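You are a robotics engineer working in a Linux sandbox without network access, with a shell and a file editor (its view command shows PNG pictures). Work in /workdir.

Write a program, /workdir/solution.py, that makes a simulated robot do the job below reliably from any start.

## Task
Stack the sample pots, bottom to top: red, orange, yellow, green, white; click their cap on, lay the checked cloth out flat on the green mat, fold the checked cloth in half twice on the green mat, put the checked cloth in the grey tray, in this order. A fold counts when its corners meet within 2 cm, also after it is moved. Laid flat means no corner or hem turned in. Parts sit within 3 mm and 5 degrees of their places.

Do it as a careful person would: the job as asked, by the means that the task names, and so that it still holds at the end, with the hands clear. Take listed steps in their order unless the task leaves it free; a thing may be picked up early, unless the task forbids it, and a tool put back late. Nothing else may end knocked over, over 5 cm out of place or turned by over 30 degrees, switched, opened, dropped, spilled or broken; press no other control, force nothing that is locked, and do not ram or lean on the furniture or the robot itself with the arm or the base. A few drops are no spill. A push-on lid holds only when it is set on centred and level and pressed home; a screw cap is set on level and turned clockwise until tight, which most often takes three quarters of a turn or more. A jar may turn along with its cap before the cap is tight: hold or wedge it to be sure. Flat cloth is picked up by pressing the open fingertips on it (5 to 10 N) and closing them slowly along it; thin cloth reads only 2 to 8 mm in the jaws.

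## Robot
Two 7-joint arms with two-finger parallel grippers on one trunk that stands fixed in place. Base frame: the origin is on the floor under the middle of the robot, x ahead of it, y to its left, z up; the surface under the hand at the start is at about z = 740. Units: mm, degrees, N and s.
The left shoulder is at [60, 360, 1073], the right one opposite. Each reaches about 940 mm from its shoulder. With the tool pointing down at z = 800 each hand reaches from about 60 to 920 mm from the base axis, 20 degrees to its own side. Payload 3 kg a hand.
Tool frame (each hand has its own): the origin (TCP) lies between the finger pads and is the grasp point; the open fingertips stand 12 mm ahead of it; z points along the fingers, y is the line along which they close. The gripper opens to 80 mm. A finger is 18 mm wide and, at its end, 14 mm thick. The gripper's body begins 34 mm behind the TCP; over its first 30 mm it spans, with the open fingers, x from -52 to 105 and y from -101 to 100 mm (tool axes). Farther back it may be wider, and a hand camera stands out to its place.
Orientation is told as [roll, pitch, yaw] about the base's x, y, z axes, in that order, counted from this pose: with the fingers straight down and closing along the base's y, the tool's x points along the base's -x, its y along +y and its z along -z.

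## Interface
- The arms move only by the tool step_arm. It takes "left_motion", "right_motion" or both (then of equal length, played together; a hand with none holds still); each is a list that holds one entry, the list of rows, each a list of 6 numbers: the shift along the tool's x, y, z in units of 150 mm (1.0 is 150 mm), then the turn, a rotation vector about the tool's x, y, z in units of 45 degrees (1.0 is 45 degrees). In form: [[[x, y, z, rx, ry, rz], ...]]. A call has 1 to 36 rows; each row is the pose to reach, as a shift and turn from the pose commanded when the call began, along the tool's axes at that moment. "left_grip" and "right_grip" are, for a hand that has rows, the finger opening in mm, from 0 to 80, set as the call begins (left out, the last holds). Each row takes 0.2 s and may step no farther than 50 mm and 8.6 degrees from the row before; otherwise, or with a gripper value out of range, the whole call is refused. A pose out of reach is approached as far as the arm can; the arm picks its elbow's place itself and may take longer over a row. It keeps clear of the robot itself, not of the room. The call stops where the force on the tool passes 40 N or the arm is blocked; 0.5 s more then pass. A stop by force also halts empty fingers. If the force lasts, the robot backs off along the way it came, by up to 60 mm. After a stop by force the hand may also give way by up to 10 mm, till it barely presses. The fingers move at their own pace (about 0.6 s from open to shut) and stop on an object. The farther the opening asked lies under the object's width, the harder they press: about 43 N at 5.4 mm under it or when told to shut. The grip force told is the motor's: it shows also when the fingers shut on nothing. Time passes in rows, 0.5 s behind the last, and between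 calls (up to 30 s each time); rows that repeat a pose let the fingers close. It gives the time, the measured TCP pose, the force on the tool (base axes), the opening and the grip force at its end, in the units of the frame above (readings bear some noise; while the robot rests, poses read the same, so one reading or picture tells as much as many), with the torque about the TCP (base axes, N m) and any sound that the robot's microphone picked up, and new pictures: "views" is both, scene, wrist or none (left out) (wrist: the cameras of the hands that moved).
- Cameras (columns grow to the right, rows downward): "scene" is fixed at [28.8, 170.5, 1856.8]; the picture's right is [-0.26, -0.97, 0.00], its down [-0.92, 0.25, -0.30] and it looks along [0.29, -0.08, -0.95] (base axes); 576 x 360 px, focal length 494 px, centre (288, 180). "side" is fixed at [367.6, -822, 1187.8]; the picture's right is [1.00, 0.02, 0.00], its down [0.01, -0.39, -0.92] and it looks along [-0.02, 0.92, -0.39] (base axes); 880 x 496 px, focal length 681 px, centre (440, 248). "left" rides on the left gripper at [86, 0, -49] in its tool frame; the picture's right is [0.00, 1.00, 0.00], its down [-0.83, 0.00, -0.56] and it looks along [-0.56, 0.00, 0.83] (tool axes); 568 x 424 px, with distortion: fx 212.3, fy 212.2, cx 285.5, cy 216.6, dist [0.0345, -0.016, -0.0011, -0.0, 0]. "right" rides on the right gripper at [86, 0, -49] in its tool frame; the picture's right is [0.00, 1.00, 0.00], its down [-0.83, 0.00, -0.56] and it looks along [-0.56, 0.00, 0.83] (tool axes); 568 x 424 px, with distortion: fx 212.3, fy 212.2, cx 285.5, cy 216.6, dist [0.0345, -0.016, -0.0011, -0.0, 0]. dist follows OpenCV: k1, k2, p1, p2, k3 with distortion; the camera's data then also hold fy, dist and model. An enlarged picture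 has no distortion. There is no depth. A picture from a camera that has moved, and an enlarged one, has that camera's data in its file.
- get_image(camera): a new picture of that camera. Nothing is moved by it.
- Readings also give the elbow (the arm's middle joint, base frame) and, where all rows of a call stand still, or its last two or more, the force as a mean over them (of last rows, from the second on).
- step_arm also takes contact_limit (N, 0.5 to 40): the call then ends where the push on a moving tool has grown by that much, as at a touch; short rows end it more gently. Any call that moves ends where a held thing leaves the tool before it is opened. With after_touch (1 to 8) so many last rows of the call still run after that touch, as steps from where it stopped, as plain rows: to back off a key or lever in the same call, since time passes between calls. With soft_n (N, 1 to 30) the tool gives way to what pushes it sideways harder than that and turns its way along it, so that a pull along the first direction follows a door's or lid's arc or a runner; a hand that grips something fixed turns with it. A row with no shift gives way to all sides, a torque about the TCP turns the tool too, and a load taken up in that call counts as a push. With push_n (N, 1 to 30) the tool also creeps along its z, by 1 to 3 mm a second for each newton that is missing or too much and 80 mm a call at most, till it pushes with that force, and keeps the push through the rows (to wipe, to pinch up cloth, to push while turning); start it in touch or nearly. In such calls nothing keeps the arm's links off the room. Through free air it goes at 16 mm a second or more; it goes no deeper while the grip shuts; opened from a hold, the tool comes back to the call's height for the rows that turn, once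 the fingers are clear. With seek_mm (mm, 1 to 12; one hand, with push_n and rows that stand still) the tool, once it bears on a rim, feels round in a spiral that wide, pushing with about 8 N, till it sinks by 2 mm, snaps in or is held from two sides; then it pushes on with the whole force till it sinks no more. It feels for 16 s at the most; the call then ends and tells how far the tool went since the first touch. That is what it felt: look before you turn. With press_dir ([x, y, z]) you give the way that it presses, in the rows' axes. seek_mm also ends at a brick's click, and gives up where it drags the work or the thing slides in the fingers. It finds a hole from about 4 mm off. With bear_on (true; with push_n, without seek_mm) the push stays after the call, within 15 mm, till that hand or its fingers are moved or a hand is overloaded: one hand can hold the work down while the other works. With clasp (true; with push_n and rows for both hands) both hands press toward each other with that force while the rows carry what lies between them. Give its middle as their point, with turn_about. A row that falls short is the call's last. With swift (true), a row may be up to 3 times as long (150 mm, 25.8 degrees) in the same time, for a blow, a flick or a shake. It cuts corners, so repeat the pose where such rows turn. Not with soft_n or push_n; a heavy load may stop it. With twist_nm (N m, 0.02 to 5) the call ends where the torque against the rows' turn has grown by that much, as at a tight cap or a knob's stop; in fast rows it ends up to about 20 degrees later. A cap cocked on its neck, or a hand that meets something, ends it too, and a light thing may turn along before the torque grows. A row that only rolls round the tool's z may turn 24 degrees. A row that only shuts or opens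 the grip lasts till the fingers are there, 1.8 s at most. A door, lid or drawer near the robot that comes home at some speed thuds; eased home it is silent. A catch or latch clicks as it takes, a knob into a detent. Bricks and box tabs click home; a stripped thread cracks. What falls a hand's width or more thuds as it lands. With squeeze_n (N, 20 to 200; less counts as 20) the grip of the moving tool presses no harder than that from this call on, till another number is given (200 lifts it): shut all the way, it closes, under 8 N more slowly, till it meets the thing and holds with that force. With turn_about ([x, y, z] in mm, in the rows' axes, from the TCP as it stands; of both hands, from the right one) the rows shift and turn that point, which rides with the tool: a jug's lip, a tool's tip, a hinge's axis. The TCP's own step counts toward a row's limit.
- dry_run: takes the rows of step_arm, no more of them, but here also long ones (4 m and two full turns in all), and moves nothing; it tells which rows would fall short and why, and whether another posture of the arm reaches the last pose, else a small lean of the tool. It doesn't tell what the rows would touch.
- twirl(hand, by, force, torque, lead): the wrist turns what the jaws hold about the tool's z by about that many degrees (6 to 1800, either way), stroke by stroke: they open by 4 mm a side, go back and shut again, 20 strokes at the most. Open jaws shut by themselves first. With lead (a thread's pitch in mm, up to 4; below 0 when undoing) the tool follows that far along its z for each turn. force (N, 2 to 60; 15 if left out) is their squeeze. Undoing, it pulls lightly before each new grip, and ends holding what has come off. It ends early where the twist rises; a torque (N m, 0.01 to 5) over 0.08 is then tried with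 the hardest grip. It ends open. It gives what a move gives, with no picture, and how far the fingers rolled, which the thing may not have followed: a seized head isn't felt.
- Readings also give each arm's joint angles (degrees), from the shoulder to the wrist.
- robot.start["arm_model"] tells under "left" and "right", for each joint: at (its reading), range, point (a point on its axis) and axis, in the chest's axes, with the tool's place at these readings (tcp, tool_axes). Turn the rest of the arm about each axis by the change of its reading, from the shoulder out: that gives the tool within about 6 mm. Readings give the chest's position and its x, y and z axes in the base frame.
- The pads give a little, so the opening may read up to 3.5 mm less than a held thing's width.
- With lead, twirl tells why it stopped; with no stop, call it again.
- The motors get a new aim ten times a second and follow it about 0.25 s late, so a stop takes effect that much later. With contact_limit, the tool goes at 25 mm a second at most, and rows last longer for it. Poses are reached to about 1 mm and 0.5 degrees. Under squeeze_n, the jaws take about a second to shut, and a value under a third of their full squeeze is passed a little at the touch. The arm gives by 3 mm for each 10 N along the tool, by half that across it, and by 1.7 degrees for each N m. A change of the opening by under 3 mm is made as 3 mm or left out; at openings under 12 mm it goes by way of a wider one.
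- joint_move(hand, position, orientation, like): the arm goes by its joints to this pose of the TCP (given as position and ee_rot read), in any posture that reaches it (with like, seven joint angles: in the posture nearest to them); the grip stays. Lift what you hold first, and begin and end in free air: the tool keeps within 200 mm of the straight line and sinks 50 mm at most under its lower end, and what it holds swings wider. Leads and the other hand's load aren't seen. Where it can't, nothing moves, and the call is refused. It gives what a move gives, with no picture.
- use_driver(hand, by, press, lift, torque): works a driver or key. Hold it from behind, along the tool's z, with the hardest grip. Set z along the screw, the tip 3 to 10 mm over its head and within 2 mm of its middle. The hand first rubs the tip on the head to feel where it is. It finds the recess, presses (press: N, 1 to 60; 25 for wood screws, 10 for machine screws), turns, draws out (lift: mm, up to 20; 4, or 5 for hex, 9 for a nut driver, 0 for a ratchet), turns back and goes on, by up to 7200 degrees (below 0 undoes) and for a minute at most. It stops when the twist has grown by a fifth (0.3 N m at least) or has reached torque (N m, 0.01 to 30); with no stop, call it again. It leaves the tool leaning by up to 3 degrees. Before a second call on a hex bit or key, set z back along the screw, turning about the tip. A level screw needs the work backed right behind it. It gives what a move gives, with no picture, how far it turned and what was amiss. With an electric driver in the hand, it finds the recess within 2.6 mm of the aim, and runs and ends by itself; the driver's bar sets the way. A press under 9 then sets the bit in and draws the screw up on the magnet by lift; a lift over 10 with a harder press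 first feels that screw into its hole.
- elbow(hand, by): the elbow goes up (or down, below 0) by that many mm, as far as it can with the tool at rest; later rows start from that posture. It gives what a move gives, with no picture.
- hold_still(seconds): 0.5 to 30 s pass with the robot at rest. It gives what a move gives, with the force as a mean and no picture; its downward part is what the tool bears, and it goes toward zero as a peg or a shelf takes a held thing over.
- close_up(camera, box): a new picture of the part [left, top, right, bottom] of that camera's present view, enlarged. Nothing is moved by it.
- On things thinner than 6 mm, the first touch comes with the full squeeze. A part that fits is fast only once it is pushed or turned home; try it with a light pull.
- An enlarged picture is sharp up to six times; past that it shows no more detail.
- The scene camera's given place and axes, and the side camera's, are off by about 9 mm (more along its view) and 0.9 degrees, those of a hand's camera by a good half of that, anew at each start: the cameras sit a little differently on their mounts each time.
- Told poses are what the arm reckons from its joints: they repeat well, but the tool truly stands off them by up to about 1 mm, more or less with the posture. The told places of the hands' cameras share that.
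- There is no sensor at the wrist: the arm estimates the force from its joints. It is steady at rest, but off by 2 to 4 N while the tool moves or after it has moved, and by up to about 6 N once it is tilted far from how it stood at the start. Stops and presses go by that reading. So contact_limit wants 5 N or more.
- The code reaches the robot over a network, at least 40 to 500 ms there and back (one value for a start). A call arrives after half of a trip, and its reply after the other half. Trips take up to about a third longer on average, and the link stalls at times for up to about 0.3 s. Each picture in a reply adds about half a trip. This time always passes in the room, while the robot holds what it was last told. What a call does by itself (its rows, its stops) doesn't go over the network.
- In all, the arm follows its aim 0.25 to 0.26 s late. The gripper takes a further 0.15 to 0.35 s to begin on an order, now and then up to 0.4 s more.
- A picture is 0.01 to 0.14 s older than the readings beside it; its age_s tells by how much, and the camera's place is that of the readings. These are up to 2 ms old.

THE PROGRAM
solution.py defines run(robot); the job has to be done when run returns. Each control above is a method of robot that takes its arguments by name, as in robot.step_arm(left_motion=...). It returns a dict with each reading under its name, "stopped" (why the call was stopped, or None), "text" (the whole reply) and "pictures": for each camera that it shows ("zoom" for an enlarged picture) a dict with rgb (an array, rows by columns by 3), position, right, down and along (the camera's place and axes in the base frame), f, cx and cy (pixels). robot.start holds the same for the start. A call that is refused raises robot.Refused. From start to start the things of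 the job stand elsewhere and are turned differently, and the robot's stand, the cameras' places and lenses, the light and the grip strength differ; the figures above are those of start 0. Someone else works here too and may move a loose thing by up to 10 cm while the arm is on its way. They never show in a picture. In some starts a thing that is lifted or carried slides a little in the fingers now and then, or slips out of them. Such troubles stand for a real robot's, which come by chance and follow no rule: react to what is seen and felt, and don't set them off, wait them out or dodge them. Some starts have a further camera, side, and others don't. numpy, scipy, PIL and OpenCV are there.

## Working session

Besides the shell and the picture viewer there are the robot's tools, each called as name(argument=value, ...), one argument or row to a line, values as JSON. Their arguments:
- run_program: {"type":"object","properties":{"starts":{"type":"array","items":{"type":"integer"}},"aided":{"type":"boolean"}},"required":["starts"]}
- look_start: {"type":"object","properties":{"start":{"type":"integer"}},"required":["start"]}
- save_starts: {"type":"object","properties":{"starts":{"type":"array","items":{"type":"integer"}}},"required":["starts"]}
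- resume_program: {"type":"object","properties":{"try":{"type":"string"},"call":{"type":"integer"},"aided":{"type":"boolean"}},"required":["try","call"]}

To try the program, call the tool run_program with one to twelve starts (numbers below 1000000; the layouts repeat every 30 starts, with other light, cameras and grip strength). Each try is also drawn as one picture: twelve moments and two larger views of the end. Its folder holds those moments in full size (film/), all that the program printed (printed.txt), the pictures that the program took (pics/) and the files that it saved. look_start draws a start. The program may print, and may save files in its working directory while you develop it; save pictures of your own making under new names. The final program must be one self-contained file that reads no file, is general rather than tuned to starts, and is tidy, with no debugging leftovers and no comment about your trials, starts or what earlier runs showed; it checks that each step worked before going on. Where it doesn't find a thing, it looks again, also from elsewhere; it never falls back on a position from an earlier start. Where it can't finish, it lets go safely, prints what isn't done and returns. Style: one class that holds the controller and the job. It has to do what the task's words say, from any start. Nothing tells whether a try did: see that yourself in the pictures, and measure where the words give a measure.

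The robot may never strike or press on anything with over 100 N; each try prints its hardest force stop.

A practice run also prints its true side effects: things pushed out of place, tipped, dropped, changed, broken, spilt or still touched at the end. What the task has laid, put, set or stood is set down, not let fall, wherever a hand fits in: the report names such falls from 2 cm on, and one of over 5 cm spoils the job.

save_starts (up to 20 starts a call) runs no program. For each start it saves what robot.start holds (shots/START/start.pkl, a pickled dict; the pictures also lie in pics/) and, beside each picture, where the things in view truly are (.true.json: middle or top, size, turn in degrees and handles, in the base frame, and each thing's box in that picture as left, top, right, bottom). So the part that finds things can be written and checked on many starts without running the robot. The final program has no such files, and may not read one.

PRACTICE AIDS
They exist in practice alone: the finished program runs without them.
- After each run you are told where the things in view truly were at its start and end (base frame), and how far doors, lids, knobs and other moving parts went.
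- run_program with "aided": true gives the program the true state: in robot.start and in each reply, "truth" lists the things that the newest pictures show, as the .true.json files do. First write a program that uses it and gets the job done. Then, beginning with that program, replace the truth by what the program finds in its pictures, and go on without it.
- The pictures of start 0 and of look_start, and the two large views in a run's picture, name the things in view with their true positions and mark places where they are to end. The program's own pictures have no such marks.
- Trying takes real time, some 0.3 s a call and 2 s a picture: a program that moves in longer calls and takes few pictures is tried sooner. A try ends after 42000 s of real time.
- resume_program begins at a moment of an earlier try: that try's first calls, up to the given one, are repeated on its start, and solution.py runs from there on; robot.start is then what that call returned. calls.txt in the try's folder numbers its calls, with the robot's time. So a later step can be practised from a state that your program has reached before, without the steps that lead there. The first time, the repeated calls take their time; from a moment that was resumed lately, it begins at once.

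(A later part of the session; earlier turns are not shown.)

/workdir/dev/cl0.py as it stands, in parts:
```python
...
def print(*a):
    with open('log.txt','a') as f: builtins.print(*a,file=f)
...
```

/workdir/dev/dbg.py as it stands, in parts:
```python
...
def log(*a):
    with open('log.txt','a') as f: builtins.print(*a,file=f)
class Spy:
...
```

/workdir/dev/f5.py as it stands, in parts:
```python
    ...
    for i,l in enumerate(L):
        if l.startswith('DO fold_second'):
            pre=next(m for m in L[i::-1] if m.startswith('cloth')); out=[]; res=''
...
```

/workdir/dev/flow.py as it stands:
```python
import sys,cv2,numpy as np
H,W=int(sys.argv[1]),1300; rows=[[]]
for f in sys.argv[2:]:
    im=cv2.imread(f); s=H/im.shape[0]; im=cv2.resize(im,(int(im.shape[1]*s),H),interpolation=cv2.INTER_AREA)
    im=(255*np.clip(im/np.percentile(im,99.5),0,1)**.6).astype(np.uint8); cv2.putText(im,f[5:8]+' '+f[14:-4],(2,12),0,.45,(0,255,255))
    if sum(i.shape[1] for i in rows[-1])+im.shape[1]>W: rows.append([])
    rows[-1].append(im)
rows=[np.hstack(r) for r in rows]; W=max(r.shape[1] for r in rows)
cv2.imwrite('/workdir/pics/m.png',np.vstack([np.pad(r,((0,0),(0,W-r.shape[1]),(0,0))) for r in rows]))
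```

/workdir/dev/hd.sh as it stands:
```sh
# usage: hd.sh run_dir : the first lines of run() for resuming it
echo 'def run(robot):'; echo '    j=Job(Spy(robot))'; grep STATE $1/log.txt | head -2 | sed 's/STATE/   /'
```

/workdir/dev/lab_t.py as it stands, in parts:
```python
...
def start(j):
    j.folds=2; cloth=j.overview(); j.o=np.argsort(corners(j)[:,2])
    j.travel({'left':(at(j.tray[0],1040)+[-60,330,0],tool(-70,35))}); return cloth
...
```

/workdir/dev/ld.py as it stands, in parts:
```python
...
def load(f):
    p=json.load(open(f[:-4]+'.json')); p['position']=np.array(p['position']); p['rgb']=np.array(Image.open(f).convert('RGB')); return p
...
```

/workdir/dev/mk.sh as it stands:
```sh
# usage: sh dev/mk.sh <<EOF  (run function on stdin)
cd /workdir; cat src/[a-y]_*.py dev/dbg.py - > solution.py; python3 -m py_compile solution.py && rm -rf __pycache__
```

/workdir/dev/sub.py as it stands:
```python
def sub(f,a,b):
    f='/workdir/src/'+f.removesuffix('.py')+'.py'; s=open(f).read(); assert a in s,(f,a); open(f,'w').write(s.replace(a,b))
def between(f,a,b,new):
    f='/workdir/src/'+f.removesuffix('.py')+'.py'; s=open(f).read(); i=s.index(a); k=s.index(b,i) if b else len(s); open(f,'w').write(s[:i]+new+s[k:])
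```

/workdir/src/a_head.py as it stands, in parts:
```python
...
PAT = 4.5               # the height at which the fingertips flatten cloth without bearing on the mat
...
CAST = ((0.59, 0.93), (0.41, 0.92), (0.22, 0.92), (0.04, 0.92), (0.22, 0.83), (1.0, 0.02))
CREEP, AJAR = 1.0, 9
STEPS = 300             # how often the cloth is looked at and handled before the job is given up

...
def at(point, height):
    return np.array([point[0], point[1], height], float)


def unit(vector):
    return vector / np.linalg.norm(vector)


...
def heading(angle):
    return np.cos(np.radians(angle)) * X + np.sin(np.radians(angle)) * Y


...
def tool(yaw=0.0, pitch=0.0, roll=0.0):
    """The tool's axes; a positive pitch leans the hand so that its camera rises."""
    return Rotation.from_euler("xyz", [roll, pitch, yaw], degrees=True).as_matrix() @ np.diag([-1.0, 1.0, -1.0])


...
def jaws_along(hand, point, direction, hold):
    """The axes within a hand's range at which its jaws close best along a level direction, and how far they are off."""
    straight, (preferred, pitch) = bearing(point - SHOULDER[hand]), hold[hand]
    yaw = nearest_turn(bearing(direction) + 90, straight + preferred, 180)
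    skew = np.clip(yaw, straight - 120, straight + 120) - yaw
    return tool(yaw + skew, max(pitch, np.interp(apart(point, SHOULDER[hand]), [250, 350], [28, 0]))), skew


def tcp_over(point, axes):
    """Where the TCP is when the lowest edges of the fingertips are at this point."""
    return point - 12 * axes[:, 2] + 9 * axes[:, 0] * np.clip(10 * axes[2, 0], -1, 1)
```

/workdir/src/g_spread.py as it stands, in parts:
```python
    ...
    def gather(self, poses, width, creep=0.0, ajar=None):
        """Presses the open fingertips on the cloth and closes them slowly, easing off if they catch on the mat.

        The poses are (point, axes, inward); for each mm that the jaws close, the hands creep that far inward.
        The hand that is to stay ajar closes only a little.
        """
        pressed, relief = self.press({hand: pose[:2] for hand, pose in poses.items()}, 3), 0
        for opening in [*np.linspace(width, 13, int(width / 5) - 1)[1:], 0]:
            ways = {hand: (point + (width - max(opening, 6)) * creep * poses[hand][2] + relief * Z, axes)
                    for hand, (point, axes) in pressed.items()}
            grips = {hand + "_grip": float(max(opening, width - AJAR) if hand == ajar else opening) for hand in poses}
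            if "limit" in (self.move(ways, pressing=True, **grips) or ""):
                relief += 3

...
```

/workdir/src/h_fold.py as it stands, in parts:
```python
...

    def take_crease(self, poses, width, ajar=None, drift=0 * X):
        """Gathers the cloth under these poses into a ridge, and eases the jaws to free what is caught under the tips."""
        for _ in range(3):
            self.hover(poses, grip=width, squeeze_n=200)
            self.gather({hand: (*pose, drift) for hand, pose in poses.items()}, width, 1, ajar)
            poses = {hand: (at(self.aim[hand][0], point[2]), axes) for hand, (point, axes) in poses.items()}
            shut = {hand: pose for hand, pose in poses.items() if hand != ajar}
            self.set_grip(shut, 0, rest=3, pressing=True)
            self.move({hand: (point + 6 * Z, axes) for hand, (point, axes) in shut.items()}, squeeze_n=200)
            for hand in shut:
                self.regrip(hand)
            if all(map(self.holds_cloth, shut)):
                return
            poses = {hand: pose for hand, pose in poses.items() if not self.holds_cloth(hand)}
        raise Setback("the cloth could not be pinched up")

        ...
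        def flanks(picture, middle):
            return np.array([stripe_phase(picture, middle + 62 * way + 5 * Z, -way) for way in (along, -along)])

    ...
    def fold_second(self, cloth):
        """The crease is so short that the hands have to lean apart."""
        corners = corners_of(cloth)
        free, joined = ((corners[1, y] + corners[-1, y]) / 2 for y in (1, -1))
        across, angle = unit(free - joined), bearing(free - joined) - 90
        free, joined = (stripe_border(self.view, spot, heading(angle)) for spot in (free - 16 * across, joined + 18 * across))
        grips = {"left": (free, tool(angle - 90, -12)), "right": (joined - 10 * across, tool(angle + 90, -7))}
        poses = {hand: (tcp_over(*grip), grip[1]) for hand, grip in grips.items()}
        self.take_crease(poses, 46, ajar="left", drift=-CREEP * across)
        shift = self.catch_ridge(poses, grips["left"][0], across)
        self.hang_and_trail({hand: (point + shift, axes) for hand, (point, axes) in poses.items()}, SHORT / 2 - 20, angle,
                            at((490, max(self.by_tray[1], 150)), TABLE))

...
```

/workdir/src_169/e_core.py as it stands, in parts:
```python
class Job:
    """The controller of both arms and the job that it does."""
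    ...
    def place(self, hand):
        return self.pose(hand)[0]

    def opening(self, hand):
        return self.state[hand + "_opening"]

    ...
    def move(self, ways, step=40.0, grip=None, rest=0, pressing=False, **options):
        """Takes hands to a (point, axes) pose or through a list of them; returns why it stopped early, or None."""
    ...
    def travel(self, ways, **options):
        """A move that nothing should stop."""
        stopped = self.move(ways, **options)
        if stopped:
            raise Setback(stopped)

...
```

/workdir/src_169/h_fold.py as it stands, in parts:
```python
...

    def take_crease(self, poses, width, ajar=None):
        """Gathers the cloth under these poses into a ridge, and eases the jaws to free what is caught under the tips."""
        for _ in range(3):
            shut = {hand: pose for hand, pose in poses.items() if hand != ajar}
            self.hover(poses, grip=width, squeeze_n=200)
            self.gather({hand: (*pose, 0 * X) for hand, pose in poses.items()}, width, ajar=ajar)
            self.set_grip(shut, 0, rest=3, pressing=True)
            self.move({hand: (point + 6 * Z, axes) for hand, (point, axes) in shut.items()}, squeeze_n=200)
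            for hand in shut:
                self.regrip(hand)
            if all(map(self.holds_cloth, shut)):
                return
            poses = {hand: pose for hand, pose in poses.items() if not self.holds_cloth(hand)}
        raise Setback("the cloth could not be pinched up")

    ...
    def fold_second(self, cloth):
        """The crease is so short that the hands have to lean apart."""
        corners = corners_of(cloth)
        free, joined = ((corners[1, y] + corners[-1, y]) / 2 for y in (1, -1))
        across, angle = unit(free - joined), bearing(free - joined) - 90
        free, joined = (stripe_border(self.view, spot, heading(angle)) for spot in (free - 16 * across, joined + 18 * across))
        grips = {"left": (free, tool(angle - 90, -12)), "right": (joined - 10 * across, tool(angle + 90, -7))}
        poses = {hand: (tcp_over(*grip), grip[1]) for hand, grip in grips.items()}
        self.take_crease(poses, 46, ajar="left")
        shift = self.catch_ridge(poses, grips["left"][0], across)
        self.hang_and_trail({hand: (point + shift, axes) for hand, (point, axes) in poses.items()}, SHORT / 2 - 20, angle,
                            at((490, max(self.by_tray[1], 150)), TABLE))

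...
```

```bash
cd /workdir && grep -n -A12 "^#813 " runs/173_start279/log.txt | cut -c1-220; grep -A12 "^#659 " runs/173_start285/log.txt | cut -c1-220;  grep -A12 "^#572 " runs/173_start282/log.txt | cut -c1-220; grep -A10 "^#564 " runs/173_start287/log.txt | cut -c1-220
```

```text
836:#813 1356.4 park<flatten_corners r[ 477.3 -137.7 1050.6] [0.3 0.  0.1] F-0.1 o40.2 g0 j3=18 
837-DO u [293.  496.5 740. ]
838-#814 1359.7 hover<uncurl l[361.3 423.6 849.7] [ 0.  22.4 45.7] F1.5 o32.0 g0 j3=-42 
839-#815 1361.0 uncurl<flatten_corners l[361.8 424.4 770.6] [-0.1 22.5 45.7] F1.6 o32.0 g0 j3=-35 
840-#816 1364.4 uncurl<flatten_corners l[307.2 476.9 759. ] [ 0.  22.4 45.7] F2.6 o32.0 g0 j3=-37 
841-#817 1366.2 uncurl<flatten_corners l[307.6 477.1 756.1] [ 0.  22.4 45.7] F2.6 o32.0 g0 j3=-36  stopped in row 6 (left hand): 
842-#818 1367.6 uncurl<flatten_corners l[309.5 474.8 756.1] [ 0.  22.3 45.1] F8.6 o26.1 g0 j3=-36 
843-#819 1370.2 uncurl<flatten_corners l[311.5 473.3 757.3] [-0.1 22.2 45.1] F1.6 o20.3 g0 j3=-36  stopped in row 1 (left hand): the force on the tool passed its limit at 56 N 
844-#820 1371.3 uncurl<flatten_corners l[315.2 470.5 757.4] [ 0.  21.9 45.2] F3.0 o13.3 g0 j3=-36  stopped in row 1 (left hand): the force on the tool passed its limit at 83 N 
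845-#821 1372.0 uncurl<flatten_corners l[315.4 470.8 756.4] [-0.1 21.8 45.3] F4.5 o32.4 g0 j3=-36  stopped in row 1 (left hand): the force on the tool passed its limit at 50 N 
846-#822 1373.1 uncurl<flatten_corners l[315.5 470.5 849. ] [ 0.  21.6 45.3] F0.4 o13.3 g0 j3=-52 
847-#823 1375.8 overview<tend_cloth l[ 559.5  341.6 1129.4] [ 0.1 24.3 -0.1] F1.5 o13.3 g0 j3=-35 
848-cloth 1.031 [418 420 357 355] 0.999 [9, 5, 3] [[294, 85, 741], [644, 88, 747], [650, 495, 743], [297, 497, 743]] 1.0 top751 d[350, 353, 407, 412, 536, 542]
#572 993.6 uncurl<flatten_corners l[637.2  85.8 754. ] [-0.2  0.1 45.6] F2.9 o31.9 g0 j3=-19 
#573 994.8 uncurl<flatten_corners l[636.5  86.6 849.6] [-0.2  0.2 45.5] F-1.4 o31.9 g0 j3=-23 
DO u [294.7 468.7 740. ]
#574 997.8 hover<uncurl l[363.4 397.  849.3] [-0.2 25.7 45.3] F0.0 o31.9 g0 j3=-35 
#575 999.2 uncurl<flatten_corners l[364.2 397.4 769.8] [ 0.  25.7 45.4] F-0.9 o31.9 g0 j3=-31 
#576 1002.6 uncurl<flatten_corners l[310.4 450.6 758.5] [ 0.  25.7 45.4] F0.7 o31.9 g0 j3=-34 
#577 1004.4 uncurl<flatten_corners l[310.8 450.2 756.5] [ 0.1 25.7 45.4] F2.9 o31.9 g0 j3=-33  stopped in row 6 (left hand): 
#578 1006.8 uncurl<flatten_corners l[312.3 448.2 757.9] [-0.1 25.5 45.9] F2.1 o24.9 g0 j3=-33  stopped in row 1 (left hand): the force on the tool passed its limit at 64 N 
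#579 1007.8 uncurl<flatten_corners l[314.7 446.5 757.5] [-0.2 25.4 45.4] F0.9 o19.1 g0 j3=-33  stopped in row 1 (left hand): the force on the tool passed its limit at 68 N 
#580 1008.9 uncurl<flatten_corners l[316.7 443.8 756.9] [-0.2 25.5 45.5] F0.7 o12.2 g0 j3=-32  stopped in row 1 (left hand): the force on the tool passed its limit at 59 N 
#581 1010.2 uncurl<flatten_corners l[310.5 449.6 756. ] [-0.3 25.4 45.5] F39.5 o31.9 g0 j3=-33 
#582 1012.2 uncurl<flatten_corners l[311.2 449.8 850.3] [ 0.  25.7 45.7] F-1.3 o32.2 g0 j3=-46 
#583 1015.8 overview<tend_cloth l[ 559.5  297.3 1130.4] [-0.2 24.  -0.2] F0.3 o32.2 g0 j3=-28 
#564 1113.1 uncurl<lay_by_hem l[363.3 402.2 770.5] [ 0.  25.4 46.3] F-2.6 o32.0 g0 j3=-27 
#565 1116.7 uncurl<lay_by_hem l[308.2 454.8 758.9] [ 0.  25.4 46.4] F-0.5 o32.0 g0 j3=-31 
#566 1119.1 uncurl<lay_by_hem l[308.5 455.  756.5] [ 0.1 25.4 46.3] F-1.2 o32.0 g0 j3=-30 stopped in row 8 (left hand): 
#567 1120.6 uncurl<lay_by_hem l[310.5 453.8 756.5] [ 0.1 25.3 46.4] F1.0 o24.0 g0 j3=-30 
#568 1122.1 uncurl<lay_by_hem l[312.3 450.7 756.3] [-0.1 25.5 46.4] F-0.4 o20.0 g0 j3=-30 
#569 1124.9 uncurl<lay_by_hem l[315.4 449.4 757.3] [-0.3 25.3 46.4] F-1.3 o13.0 g0 j3=-29  stopped in row 1 (left hand): the force on the tool passed its limit at 67 N 
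#570 1127.0 uncurl<lay_by_hem l[308.4 455.8 756.5] [ 0.  25.4 46.5] F0.0 o32.0 g0 j3=-30 
#571 1129.7 uncurl<lay_by_hem l[309.6 455.8 851.6] [-0.1 25.3 46.5] F-1.7 o32.0 g0 j3=-42 
DO u [301.6  60.7 740. ]
#572 1133.2 hover<uncurl l[371.1 132.  850.2] [  0.1   0.1 -44.3] F-2.1 o32.0 g0 j3=-12 
#573 1134.8 uncurl<lay_by_hem l[370.7 131.8 768.3] [  0.    0.  -44.1] F1.3 o32.0 g0 j3=-6 
```

```bash
cd /workdir && for d in runs/173_*; do echo $d; grep -E "^jaws|DO fold_second|SETBACK the ridge" $d/log.txt | tr '\n' ' ' | sed 's/DO fold_second/\n  F2/g'; echo; done; cat dev/ev.py | head -50; cat dev/v.sh dev/c.sh dev/c2.sh; ls dev
```

```text
runs/173_start276
jaws 2.4 2.4 jaws CREEP 1.0 jaws AJAR 9 
  F2 jaws 5.6 2.0 jaws 2.4 2.4 jaws CREEP 0 jaws AJAR 9 
  F2 jaws 5.2 2.4 
runs/173_start279
jaws 2.3 2.3 jaws CREEP 0 jaws AJAR 14 
  F2 jaws 4.7 3.5 jaws 2.3 2.3 jaws CREEP 1.0 jaws AJAR 9 
  F2 jaws 5.5 3.9 
runs/173_start280
jaws 2.5 2.5 jaws CREEP 1.0 jaws AJAR 9 
  F2 jaws 4.0 4.4 jaws 2.5 2.5 jaws CREEP 1.0 jaws AJAR 9 
  F2 jaws 5.1 2.7 
runs/173_start281
jaws 2.3 2.3 jaws CREEP 1.0 jaws AJAR 14 
  F2 jaws 4.0 2.0 jaws 2.3 2.3 jaws CREEP 1.0 jaws AJAR 9 
  F2 SETBACK the ridge did not reach the left hand 
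runs/173_start282
jaws 2.3 2.3 jaws 2.3 2.3 jaws CREEP 1.0 jaws AJAR 9 
  F2 jaws 4.6 3.2 
runs/173_start283
jaws 2.3 2.1 jaws CREEP 1.0 jaws AJAR 14 
  F2 jaws 4.4 3.8 jaws 2.3 2.1 jaws CREEP 1.0 jaws AJAR 14 
  F2 jaws 5.0 3.1 jaws 2.1 2.3 
runs/173_start284
jaws 2.4 2.4 jaws CREEP 1.0 jaws AJAR 9 
  F2 jaws 4.8 2.2 
runs/173_start285
jaws 2.2 2.2 jaws CREEP 0 jaws AJAR 9 
  F2 jaws 5.1 3.8 jaws 2.2 2.2 jaws CREEP 1.0 jaws AJAR 14 
  F2 jaws 5.4 3.5 
runs/173_start286
jaws 2.5 2.5 jaws CREEP 1.0 jaws AJAR 9 
  F2 jaws 6.5 4.2 
runs/173_start287
jaws 2.5 2.5 jaws CREEP 1.0 jaws AJAR 9 
  F2 jaws 4.5 3.5 jaws 2.2 2.5 
runs/173_start288
jaws 2.3 2.2 jaws CREEP 1.0 jaws AJAR 9 
  F2 jaws 4.7 3.3 jaws 2.3 2.3 jaws CREEP 1.0 jaws AJAR 14 
  F2 jaws 4.8 3.1 jaws 2.3 2.3 
runs/173_start289
jaws 2.4 2.4 jaws CREEP 1.0 jaws AJAR 14 
  F2 jaws 4.5 3.5 jaws 2.4 2.4 jaws CREEP 1.0 jaws AJAR 9 
  F2 SETBACK the ridge did not reach the left hand 
import sys,re
short=dict(take_second_corner='cast',fling_by_corners='fl',smooth='s',drag='dr',fold_first='FOLD1',fold_second='FOLD2',put_in_tray='PUT',take_from_tray='FETCH',fold_cloth='|')
for d in sys.argv[1:]:
    out=[]; n=''; last=''
    for l in open(d+'/log.txt'):
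        l=l.rstrip()
        if l.startswith('#'):
            n=l.split()[0]; f=l.split()[2].split('<')[0]
            for k,t in ((r'limit at (\d+)','F'),('left the tool','LEFT'),('blocked','BLK'),('meet','MEET'),('thud','THUD'),('out of reach','OOR')):
                m=re.search(k,l)
                if m and not(t=='LEFT' and f=='gather'): out.append(f'{n}{f}:{t}{m.group(1) if m.groups() else ""}')
        elif l.startswith('shortfall'): out.append('sf%d'%float(l.split()[1]))
        elif l.startswith('span'): out.append('sp%d'%float(l.split()[1]))
        elif l.startswith('DO '):
            k=l.split()[1]; out.append(short.get(k,k)+(n if k not in('u','smooth','drag','fling_by_corners') else ''))
        elif l.startswith('cloth'):
            m=re.search(r'\]\] ([\d.]+).* d(\[.*\])',l)
            if m:
                D=eval(m.group(2)); ex=f' m{D[5]}' if D[5]<70 else f' m{D[0]},{D[1]}' if D[1]<50 and D[2]>350 else ''
                out.append(f'({int(100*float(m.group(1)))}{ex})')
            else: out.append(f'({int(100*float(l.split()[1]))})')
        elif re.match('SETBACK|DONE|REDO|GIVE',l): out.append(n+l[:50].replace('SETBACK','!'))
    print(d[5:],' '.join(out))
# usage: v.sh labfile statedir 'python line'
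cd /workdir; (cat dev/$1.py; sh dev/hd.sh runs/$2; echo "    $3") | sh dev/mk.sh
cd /workdir; date; d=$(ls -d runs/* | tail -1); grep -E "peek|SETB" $d/log.txt | cut -c6-160; python3 dev/flow.py ${1:-180} $d/0*.png
cd /workdir; date; d=$(ls -d runs/* | tail -1); grep -E "peek|SETB|drawn|limit at" $d/log.txt | sed 's/drawn//' | tr '\n' ' ' | cut -c1-900
python3 - $d <<'PY'
import sys,glob,pickle,cv2
fs=sorted(glob.glob(sys.argv[1]+'/*_catch_ridge.pkl'))
for f in fs[::2]: cv2.imwrite(f[:-16]+'_c.png',pickle.load(open(f,'rb'))[0]['rgb'][170:424,144:424,::-1])
PY
python3 dev/flow.py ${1:-190} $d/0*.png
L
ap.py
base0.py
bc.py
big.py
c.sh
c2.sh
cc.py
cl0.py
cr.py
cs.py
cu.py
cw.py
cz.py
dbg.py
dd.py
dn.py
es.py
ev.py
ev.sh
f1.py
f2.py
f3.py
f4.py
f5.py
fd.py
fg.py
fl.py
flow.py
g2.py
gg.py
h0.txt
h61.txt
h62.txt
h77.txt
h8.txt
hd.sh
ik.py
j2.py
jw.py
l.sh
lab_0.py
lab_2.py
lab_3.py
lab_c.py
lab_e.py
lab_f.py
lab_g.py
lab_h.py
lab_i.py
lab_j.py
lab_k.py
lab_n.py
lab_p.py
lab_t.py
lab_u.py
last.sh
ld.py
lg.sh
mk.sh
mock.py
mont.py
o2.py
o3.py
op.py
ov.py
p1.py
ph.py
pin.py
pt.py
put.py
pv.py
r_all.py
r_cloth.py
r_h.py
r_p.py
r_pots.py
r_q.py
r_spread.py
r_t.py
r_two.py
r_var.py
rc.py
res.py
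rows.py
sh.py
sp.py
sub.py
sv.py
t1.py
t2.py
t3.py
t4.py
t5.py
t6.py
t7.py
t8.py
t9.py
tn.py
tops.py
tr.py
trial.py
tv.py
v.sh
v0.py
w.sh
wd.py
which.py
x.sh
z.py
```

```bash
cd /workdir && python3 - <<'EOF'
exec(open('dev/sub.py').read())
sub('a_head',"CREEP, AJAR = 1.0, 9\n","")
sub('g_spread',"width - AJAR","width - 14")
sub('h_fold',"def take_crease(self, poses, width, ajar=None, drift=0 * X):","def take_crease(self, poses, width, ajar=None):")
sub('h_fold',"self.gather({hand: (*pose, drift) for hand, pose in poses.items()}, width, 1, ajar)\n            poses = {hand: (at(self.aim[hand][0], point[2]), axes) for hand, (point, axes) in poses.items()}\n","self.gather({hand: (*pose, 0 * X) for hand, pose in poses.items()}, width, ajar=ajar)\n")
sub('h_fold',', ajar="left", drift=-CREEP * across)',', ajar="left")')
EOF
diff src_169/h_fold.py src/h_fold.py; 
python3 - <<'EOF'
import glob,re,numpy as np
rows=[]
for f in sorted(glob.glob('/workdir/runs/1[5-7]*/log.txt')):
    cur=None
    for l in open(f):
        if l.startswith('DO u'): cur=dict(F=0,f=f); rows.append(cur)
        elif l.startswith('DO'): cur=None
        elif cur is not None and l.startswith('#') and l.split()[2].startswith('uncurl'):
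            m=re.search(r'l\[(.*?)\] \[(.*?)\] F(\S+) o(\S+) g\S+ j3=(\S+)',l)
            if not m: continue
            p=np.array(m.group(1).split(),float); r=np.array(m.group(2).split(),float)
            if p[2]<760:
                cur.update(r=np.hypot(p[0]-60,p[1]-360),pitch=r[1],yaw=r[2],j3=float(m.group(5)),p=p)
                cur['fs']=max(cur.get('fs',0),float(m.group(3)))
            k=re.search(r'limit at (\d+)',l)
            if k: cur['F']=max(cur['F'],int(k.group(1)))
rows=[r for r in rows if 'r' in r]
for lo,hi in ((0,262),(262,270),(270,280),(280,300),(300,340),(340,400),(400,900)):
    s=[r for r in rows if lo<=r['r']<hi]
    print(lo,hi,len(s),'stops',sorted(r['F'] for r in s if r['F']),'steady max',np.percentile([r['fs'] for r in s],[50,90,100]) if s else '')
s=[r for r in rows if r['r']<300]
for lo,hi in ((-90,-35),(-35,-25),(-25,-15),(-15,90)):
    t=[r for r in s if lo<=r['j3']<hi]; print('j3',lo,hi,len(t),sorted(r['F'] for r in t if r['F']))
EOF
grep -h "joint angles" runs/173_start282/calls.txt | head -2; sed -n 576,582p runs/173_start282/calls.txt | cut -c1-400; python3 -c "
import pickle;s=pickle.load(open([__import__('glob').glob('/workdir/shots/*/start.pkl')][0][0],'rb'));import pprint;pprint.pprint(s['arm_model']['left'],width=200)"
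```

```text
6d5
<             shut = {hand: pose for hand, pose in poses.items() if hand != ajar}
8a8
>             shut = {hand: pose for hand, pose in poses.items() if hand != ajar}
28c28
<             shifts = {"left": np.clip(np.diff(drawn_in) / 2, -8, 8) * along + 14 * Z, "right": (22 + pull / 3) * Z}
---
>             shifts = {"left": np.clip(np.diff(drawn_in) / 2, -8, 8) * along + 14 * Z, "right": (22 + (pull - start) / 3) * Z}
33c33,34
<         flat, drawn_in, pull = flanks(self.view, spot), np.zeros(2), 0
---
>         flat, drawn_in = flanks(self.view, spot), np.zeros(2)
>         start = pull = (poses["right"][0] - self.aim["right"][0]) @ across
127c128
<         """The cloth if it lies in the tray or over its rim, else None."""
---
>         """The cloth, which lies in the tray or over its rim."""
134c135
<         return None
---
>         raise Setback("the cloth was not found")
150,153c151,157
<         if cloth is None:
<             raise Setback("the cloth was not found")
<         if self.folds == 2 and self.lies_stowed(cloth):
<             return True
---
>         corner, sides = corner_frame(cloth, -1, 1)
>         if self.folds == 2 and outside(corner, *self.tray) < 5:
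>             off_wall = max(0, outside(corner, *self.tray) + 14) * sides.sum(0)
>             self.smooth("right", corner + off_wall + TRAY_FLOOR * Z, -unit(sides.sum(0)), 14)
>             cloth = self.cloth_in_tray()
>             if self.lies_stowed(cloth):
>                 return True
159c163
<         return (measures(cloth, (190, 160), (236, 205), 0.35) and self.corners_meet(cloth, 14)
---
>         return (measures(cloth, (190, 160), (226, 200), 0.35) and self.corners_meet(cloth, 14)
178c182
<         elif not measures(cloth, *FOLDED[self.folds]) or not self.corners_meet(cloth, 17):
---
>         elif not measures(cloth, *FOLDED[self.folds]) or not self.corners_meet(cloth, 16):
184c188
<             self.smooth(corners_of(cloth)[-1, 1], heading(angle + 135), 14)
---
>             self.smooth("left", corners_of(cloth)[-1, 1], heading(angle + 135), 14)
0 262 50 stops [46, 47, 47, 48, 48, 51, 51, 52, 54, 54, 55, 55, 56, 57, 60, 60, 76] steady max [ 7.1  20.42 24.6 ]
262 270 22 stops [47, 47, 51, 57, 67, 68] steady max [ 7.25 18.   39.5 ]
270 280 10 stops [46, 48, 57, 63, 83] steady max [ 8.45 20.57 27.5 ]
280 300 16 stops [49, 57, 58, 64, 70] steady max [ 6.05 18.9  23.1 ]
300 340 15 stops [] steady max [ 5.1   9.44 13.8 ]
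340 400 70 stops [41, 46] steady max [ 6.7  16.17 29.6 ]
400 900 47 stops [] steady max [4.9  6.68 7.9 ]
j3 -90 -35 7 [46, 56, 57, 60, 83]
j3 -35 -25 14 [47, 48, 54, 57, 60, 64, 67, 68]
j3 -25 -15 23 [47, 47, 48, 51, 57, 57, 63, 76]
j3 -15 90 54 [46, 47, 48, 49, 51, 51, 52, 54, 55, 55, 58, 70]
576 1002.6 s step_arm
577 1004.4 s step_arm
578 1006.8 s step_arm
579 1007.8 s step_arm
580 1008.9 s step_arm
581 1010.2 s step_arm
582 1012.2 s step_arm
{'at': [13.52, -1.73, 5.17, 122.36, 0.12, 59.28, 18.5],
 'axis': [[0.0, 0.0, -1.0], [0.2338, 0.9723, 0.0], [0.0294, -0.0071, -0.9995], [0.3204, 0.9473, 0.0027], [-0.8155, 0.2743, 0.5095], [0.3194, 0.9476, 0.001], [-0.0017, -0.0005, 1.0]],
 'point': [[60.0, 360.0, 0.0], [60.0, 360.0, 0.0], [50.7, 362.2, 315.9], [128.8, 335.8, 318.3], [481.7, 216.8, 193.7], [481.7, 216.8, 193.7], [565.3, 188.8, 86.8]],
 'range': [[-164.0, 164.0], [-99.0, 99.0], [-164.0, 164.0], [6.0, 174.0], [-164.0, 164.0], [-33.0, 179.0], [-209.0, 119.0]],
 'slides': [False, False, False, False, False, False, False],
 'tcp': [565.5, 188.8, -13.2],
 'tool_axes': [[-1.0, 0.0022, -0.0017], [0.0022, 1.0, 0.0005], [0.0017, 0.0005, -1.0]]}
```

```bash
cd /workdir && python3 - <<'EOF'
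exec(open('dev/sub.py').read())
sub('h_fold',"(22 + (pull - start) / 3) * Z","(22 + pull / 3) * Z")
sub('h_fold',"""        flat, drawn_in = flanks(self.view, spot), np.zeros(2)
        start = pull = (poses["right"][0] - self.aim["right"][0]) @ across
""","""        flat, drawn_in, pull = flanks(self.view, spot), np.zeros(2), 0
""")
EOF
cat > dev/lab_f2.py <<'EOF'
def say(j,tag):
    s=j.state; log('R',tag,np.array(s['left_position']),np.array(s['left_force']),np.array(s['left_moment']),s['left_opening'],(s['stopped'] or '')[30:95])
def unc(j,tip,outward,tag,axes=None,opens=(26,20,13,32),depth=1.0,**opt):
    if axes is None: axes=jaws_along("left", tip, outward, {"left": (0, 0)})[0]
    def pose(inset,height): return tcp_over(tip-inset*outward+height*Z,axes),axes
    j.travel({'left':pose(24,40)},grip=32)
    j.travel({'left':pose(24,PAT)},step=10)
    j.move({"left": pose(24, -5)}, step=0.7, contact_limit=5, pressing=True)
    log('R ==',tag,np.array(j.state['left_joint angles'])); say(j,'touch')
    height=j.place("left")[2]-pose(24,0)[0][2]-depth
    for o in opens:
        j.move({"left": pose(40-o/2,height)},grip=o,pressing=True,**opt); say(j,o)
    j.move({'left':pose(24,40)})
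def run(robot):
    j=Job(Spy(robot)); tip=np.array([295,470,740.]); out=unit(Y-X)
    j.travel({'left':(at(tip,900),tool(45,25))})
    unc(j,tip,out,'base')
    unc(j,tip,out,'deep',depth=2)
    unc(j,tip,out,'pitch15',axes=tool(45,15),depth=2)
    unc(j,tip,out,'yaw25',axes=tool(25,25),depth=2)
    unc(j,tip,heading(115),'yaw25 along',axes=tool(25,25),depth=2)
    unc(j,tip,out,'limit',depth=2,contact_limit=10)
    unc(j,tip,out,'soft',depth=2,soft_n=8)
    unc(j,tip,out,'push',depth=0,push_n=6)
    unc(j,tip,out,'small',depth=2,opens=(29,26,23,20,17,14,17,20,23,26,29,32))
EOF
sh dev/mk.sh < dev/lab_f2.py
```

```text
(no output)
```

run_program(
  starts=[3],
  aided=true,
)

```text
start 3: the program ran to its end; ended at 113 s after 81 calls; force stops 2, the hardest at 40 N; side effects: none; picture: runs/174_start3/film.png
truly, at the start (base frame, mm): red sample pot middle [404.0, -155.0, 760.0], turned -146.0 degrees; orange sample pot middle [307.0, -307.0, 760.0], turned 158.0 degrees; yellow sample pot middle [388.0, -306.0, 760.0], turned -86.0 degrees; green sample pot middle [391.0, -233.0, 760.0], turned -90.0 degrees; white sample pot middle [314.0, -147.0, 760.0], turned 46.0 degrees; black pot cap middle [311.0, -230.0, 748.0], turned 179.0 degrees; checked cloth middle [459.0, 93.0, 766.0], its own corners [[442.0, 54.0, 741.0], [490.0, -5.0, 743.0], [411.0, 74.0, 766.0], [412.0, 249.0, 741.0]], 16% lying open; green mat top [498.0, 195.0, 740.0], turned -90.0 degrees; grey tray top [573.0, -245.0, 744.0], turned -90.0 degrees; grey tray middle [573.0, -245.0, 755.0], turned -90.0 degrees
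truly, at the end (base frame, mm): red sample pot middle [404.0, -155.0, 760.0], turned -146.0 degrees; orange sample pot middle [307.0, -307.0, 760.0], turned 158.0 degrees; yellow sample pot middle [388.0, -306.0, 760.0], turned -86.0 degrees; green sample pot middle [391.0, -233.0, 760.0], turned -90.0 degrees; white sample pot middle [314.0, -147.0, 760.0], turned 46.0 degrees; black pot cap middle [311.0, -230.0, 748.0], turned 179.0 degrees; checked cloth middle [459.0, 93.0, 766.0], its own corners [[442.0, 54.0, 741.0], [490.0, -5.0, 743.0], [411.0, 74.0, 766.0], [412.0, 249.0, 741.0]], 16% lying open; green mat top [498.0, 195.0, 740.0], turned -90.0 degrees; grey tray top [573.0, -245.0, 744.0], turned -90.0 degrees; yellow t-shirt middle [392.0, 644.0, 770.0], its own corners (two of the hem, then the upper outer ends) [[314.0, 665.0, 742.0], [380.0, 616.0, 744.0], [379.0, 559.0, 741.0], [337.0, 734.0, 741.0]], the middle of its top edge [490.0, 620.0, 749.0], 17% lying open; grey tray middle [573.0, -245.0, 755.0], turned -90.0 degrees
```

```bash
cd /workdir; grep "^R" $(ls -d runs/* | tail -1)/log.txt | cut -c3-200
```

```text
== base [ -7.1  15.7 -12.4 160.2  27.8  30.7  -2.2]
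touch [310.1 451.5 754.9] [-0.5  0.1  0.4] [0.1 0.  0.3] 32.3  the force on the tool changed by as much as was asked; the comma
26 [311.9 449.2 755. ] [-0.2  2.6  4.6] [0.1 0.1 0.2] 25.8 
20 [313.1 446.4 755. ] [-0.7  4.   4.1] [0.1 0.1 0.2] 19.0 
13 [315.7 443.9 754.9] [-1.1  1.3  3.5] [0.1 0.1 0.2] 12.9 
32 [309.9 450.3 754.9] [ 1.6 -1.   4.5] [0.1 0.1 0.1] 32.3 
== deep [ -6.9  15.7 -12.6 160.2  27.8  31.   -1.8]
touch [309.2 450.2 755.1] [-0.1  0.5  1.3] [ 0.1 -0.   0.1] 31.9  the force on the tool changed by as much as was asked; the comma
26 [310.9 449.2 755. ] [-4.5 -0.3  9.9] [ 0.2 -0.2  0.2] 25.1 
20 [312.8 448.3 755. ] [0.  0.8 1.8] [ 0.  -0.1  0.2] 20.1 the force on the tool passed its limit at 40 N (the readings are 
13 [316.1 445.1 755. ] [-3.6  3.1  8.3] [ 0.1 -0.2  0.2] 12.5 
32 [311.1 450.7 754.9] [ 3.7 -3.1  7.8] [ 0.2 -0.  -0. ] 31.9 
== pitch15 [ -6.7  13.9  -7.7 165.9  35.7  16.4  -4.9]
touch [308.7 449.3 754.5] [0.2 0.4 0.8] [ 0.2 -0.1  0. ] 32.3 the force on the tool changed by as much as was asked; the comman
26 [309.8 447.  754.1] [-0.4  1.3  6.9] [ 0.1 -0.1  0.1] 26.2 
20 [311.4 445.1 754.3] [-1.9  2.1  7.5] [0.2 0.  0.1] 19.8 
13 [313.6 443.1 754.4] [-2.6  3.7  8.9] [0.2 0.2 0.1] 11.8 
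32 [308.4 448.2 754.1] [ 2.2 -1.5  8.2] [0.2 0.1 0.3] 31.5 
== yaw25 [ -3.9  15.7 -13.8 160.4  13.1  29.9  -6. ]
touch [308.6 451.9 754.8] [-0.1  0.1  3.1] [ 0.1 -0.1 -0.1] 31.5 the force on the tool changed by as much as was asked; the comman
26 [310.5 449.  755. ] [-3.4  1.7  9.2] [0.  0.  0.1] 25.1 
20 [312.4 447.1 755. ] [-3.9  2.2  9.4] [-0.   0.1  0.1] 19.8 
13 [316.1 444.4 754.9] [-3.1  0.9  9.4] [0.  0.1 0.1] 12.5 
32 [311.1 451.6 754.8] [3.4 0.  6.8] [ 0.3 -0.   0. ] 31.2 
== yaw25 along [ -3.6  15.2 -13.5 161.6  13.9  29.3  -6. ]
touch [302.  446.7 755. ] [0.6 0.2 1. ] [-0.1  0.1  0.2] 31.5  the force on the tool changed by as much as was asked; the comma
26 [303.4 444.6 754.9] [-1.9  1.1  7.9] [-0.1  0.2  0.2] 25.8 
20 [304.4 442.1 754.8] [-3.2  3.6  7.5] [0.  0.  0.2] 20.5 
13 [306.7 438.6 754.9] [-1.7  0.7  9. ] [0.  0.1 0.1] 13.3 
32 [303.2 446.7 754.9] [ 0.8 -0.8  6.9] [0.1 0.1 0.2] 32.3 
== limit [ -5.9  15.8 -13.5 160.1  28.6  31.   -2.7]
touch [310.1 450.8 754.9] [1.  0.3 3. ] [0.2 0.  0.2] 32.3 the force on the tool changed by as much as was asked; the comman
26 [312.2 449.  754.8] [0.5 0.  6.2] [0.2 0.  0.2] 26.2 the force on the tool changed by as much as was asked; the comman
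20 [312.3 448.9 754.8] [ 0.5 -0.1  5.4] [0.2 0.1 0.2] 20.1 the force on the tool changed by as much as was asked; the comman
13 [312.5 448.8 754.8] [ 0.6 -1.4  3.8] [ 0.  -0.   0.3] 13.7 the force on the tool changed by as much as was asked; the comman
32 [312.1 449.3 754.8] [-1.  -0.5  4.2] [ 0.2 -0.1  0.3] 31.5 the force on the tool changed by as much as was asked; the comman
== soft [ -5.5  15.8 -13.7 160.2  28.6  30.9  -2.6]
touch [309.4 450.6 754.8] [ 2.2 -0.7  1.6] [0.3 0.2 0. ] 31.5 the force on the tool changed by as much as was asked; the comman
26 [311.6 448.9 754.9] [-1.2  0.7  9.1] [0.2 0.2 0.1] 25.5 
20 [313.9 446.5 754.9] [-1.5  2.1  8.8] [0.1 0.1 0.1] 19.8 
13 [314.5 446.  755.3] [ 0.4 -0.1 -0.3] [0. 0. 0.] 22.4 the force on the tool passed its limit at 40 N (the readings are 
32 [311.2 450.9 755. ] [ 1.  -3.2 10.1] [ 0.2 -0.1  0. ] 31.2 
== push [ -5.4  15.9 -13.9 160.   28.9  31.2  -2.4]
touch [310.3 450.7 754.8] [0.5 0.4 1.6] [ 0.  -0.   0.1] 31.5 the force on the tool changed by as much as was asked; the comman
26 [311.4 449.3 754.9] [0.7 2.7 4.7] [ 0.1 -0.   0.1] 25.1 
20 [313.4 446.8 754.8] [-1.5  3.5  4.4] [-0.  -0.1  0.2] 19.8 
13 [315.7 444.  754.9] [-1.2  2.7  4.6] [ 0.  -0.1  0.3] 12.2 
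32 [309.6 450.7 755. ] [ 1.2 -1.6  7.9] [0.2 0.2 0.1] 31.9 
== small [ -5.1  15.9 -14.1 160.1  28.8  31.2  -2.7]
touch [309.6 450.7 755.2] [0.7 1.  0.8] [0.1 0.1 0.1] 32.3  the force on the tool changed by as much as was asked; the comma
29 [310.7 450.  754.9] [-2.9  1.6  8.3] [0.1 0.1 0.1] 29.3 
26 [311.7 449.1 754.8] [-2.9  2.8  8.5] [0.1 0.1 0.1] 25.5 
23 [312.7 448.3 755. ] [-2.7  4.7  9.5] [0.1 0.  0.1] 21.3 
20 [313.5 447.7 754.9] [-4.3  5.2 10.4] [ 0.1 -0.   0.1] 21.3 
17 [314.9 446.  755.1] [-3.6  4.4  9.7] [ 0.1 -0.1  0.3] 16.3 
14 [316.4 445.1 754.9] [-4.   4.5  9.9] [ 0.1 -0.1  0.2] 12.5 
17 [316.1 445.4 754.9] [-1.6  2.3  8.6] [ 0.2 -0.2  0.2] 16.3 
20 [316.5 445.1 754.9] [ 2.  -3.5  8.7] [ 0.1 -0.1  0.2] 19.4 
23 [314.2 447.3 755.1] [ 0.  -2.6  7.9] [ 0.2 -0.2  0.1] 23.2 
26 [313.1 448.3 754.8] [0.5 0.2 8.5] [ 0.2 -0.2  0.1] 25.5 
29 [312.9 448.5 754.8] [ 3.6 -3.   8.3] [ 0.3 -0.2  0.1] 28.1 
32 [311.1 450.9 754.9] [ 2.3 -1.3  8.5] [0.4 0.  0.1] 31.9 
```

```bash
cd /workdir && cat > dev/lab_f2.py <<'EOF'
def unc(j,tip,outward,tag,pitch=25,opens=(26,20,13,32),depth=1.5,sq=200):
    axes=tool(45,pitch)
    def pose(inset,height): return tcp_over(tip-inset*outward+height*Z,axes),axes
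    j.travel({'left':pose(24,40)},grip=32,squeeze_n=sq)
    j.travel({'left':pose(24,PAT)},step=10); txt=j.state['text']
    j.move({"left": pose(24, -5)}, step=0.7, contact_limit=5, pressing=True)
    height=j.place("left")[2]-pose(24,0)[0][2]-depth
    out=[]
    for lim in (6,10,15,22,30):
        s=''
        for o in opens*(12//len(opens)):
            j.move({"left": pose(40-j.opening('left')/2,height)},pressing=True)
            r=j.move({"left": pose(40-o/2,height)},grip=o,pressing=True,contact_limit=lim)
            s+='F' if r and 'limit at' in r else 'x' if r else '.'
        out.append(f'{lim}:{s}')
    log('R ',tag,np.array(j.state['left_joint angles']),j.state['left_ee_rot'],'reach' in txt,'meet' in txt,*out)
    j.move({'left':pose(24,40)})
def run(robot):
    j=Job(Spy(robot)); tip=np.array([295,470,740.]); out=unit(Y-X)
    j.travel({'left':(at(tip,900),tool(45,25))})
    small=(29,26,23,20,17,14,17,20,23,26,29,32)
    unc(j,tip,out,'base')
    unc(j,tip,out,'small',opens=small)
    unc(j,tip,out,'sq20',sq=20)
    unc(j,tip,out,'p10',10)
    unc(j,tip,out,'p36',36)
    unc(j,tip+55*X,out,'far',8)
EOF
sh dev/mk.sh < dev/lab_f2.py
```

```text
(no output)
```

run_program(
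  starts=[3],
  aided=true,
)

```text
start 3: the program ran to its end; ended at 782 s after 745 calls; force stops 19, the hardest at 87 N; side effects: none; picture: runs/175_start3/film.png
truly, at the start (base frame, mm): red sample pot middle [404.0, -155.0, 760.0], turned -146.0 degrees; orange sample pot middle [307.0, -307.0, 760.0], turned 158.0 degrees; yellow sample pot middle [388.0, -306.0, 760.0], turned -86.0 degrees; green sample pot middle [391.0, -233.0, 760.0], turned -90.0 degrees; white sample pot middle [314.0, -147.0, 760.0], turned 46.0 degrees; black pot cap middle [311.0, -230.0, 748.0], turned 179.0 degrees; checked cloth middle [459.0, 93.0, 766.0], its own corners [[442.0, 54.0, 741.0], [490.0, -5.0, 743.0], [411.0, 74.0, 766.0], [412.0, 249.0, 741.0]], 16% lying open; green mat top [498.0, 195.0, 740.0], turned -90.0 degrees; grey tray top [573.0, -245.0, 744.0], turned -90.0 degrees; grey tray middle [573.0, -245.0, 755.0], turned -90.0 degrees
truly, at the end (base frame, mm): red sample pot middle [404.0, -155.0, 760.0], turned -146.0 degrees; orange sample pot middle [307.0, -307.0, 760.0], turned 158.0 degrees; yellow sample pot middle [388.0, -306.0, 760.0], turned -86.0 degrees; green sample pot middle [391.0, -233.0, 760.0], turned -90.0 degrees; white sample pot middle [314.0, -147.0, 760.0], turned 46.0 degrees; black pot cap middle [311.0, -230.0, 748.0], turned 179.0 degrees; checked cloth middle [459.0, 93.0, 766.0], its own corners [[442.0, 54.0, 741.0], [490.0, -5.0, 743.0], [411.0, 74.0, 766.0], [412.0, 249.0, 741.0]], 16% lying open; green mat top [498.0, 195.0, 740.0], turned -90.0 degrees; grey tray top [573.0, -245.0, 744.0], turned -90.0 degrees; yellow t-shirt middle [392.0, 644.0, 770.0], its own corners (two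 of the hem, then the upper outer ends) [[314.0, 665.0, 742.0], [380.0, 616.0, 744.0], [379.0, 559.0, 741.0], [337.0, 734.0, 741.0]], the middle of its top edge [490.0, 620.0, 749.0], 17% lying open; grey tray middle [573.0, -245.0, 755.0], turned -90.0 degrees
```

```bash
cd /workdir; grep "^R" $(ls -d runs/* | tail -1)/log.txt | cut -c3-260
```

```text
 base [ -7.9  15.5 -11.6 160.6  27.8  29.9  -1.8] [0.0, 24.7, 45.1] False False 6:.xxxxxxxxxxx 10:...x.x.xxxxx 15:.F.......x.x 22:.....FF..... 30:.....F......
 small [ -7.9  15.5 -11.4 160.5  27.9  29.9  -1.7] [-0.1, 24.6, 45.1] False False 6:.xxxxxxxxxxx 10:...xx.x..x.. 15:............ 22:............ 30:.......F....
 sq20 [ -8.2  15.5 -11.1 160.4  27.6  29.9  -1.5] [0.0, 24.7, 45.1] False False 6:xxxxxxxxxxxx 10:..xx.x.xxx.x 15:..Fx.Fx....x 22:.....F...... 30:............
 p10 [-10.4  14.2   0.  167.7  41.7   8.6  -7.3] [0.0, 10.0, 44.8] False False 6:xxxx.xxxxFxx 10:..xxxx.xxx.x 15:...F.x.xx... 22:...F...F.... 30:.......F...F
 p36 [ -9.4  19.9 -13.4 152.9  24.4  44.7  -1.8] [-0.1, 35.8, 44.7] False False 6:xxxxxxFxxxxx 10:...x...xx.xx 15:............ 22:............ 30:............
 far [ -7.9  16.7  -2.5 161.8  33.1   9.6   1.7] [0.0, 7.9, 45.1] False False 6:FxxxxxFxxxxF 10:..xx...xx.x. 15:............ 22:......x...F. 30:............
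```

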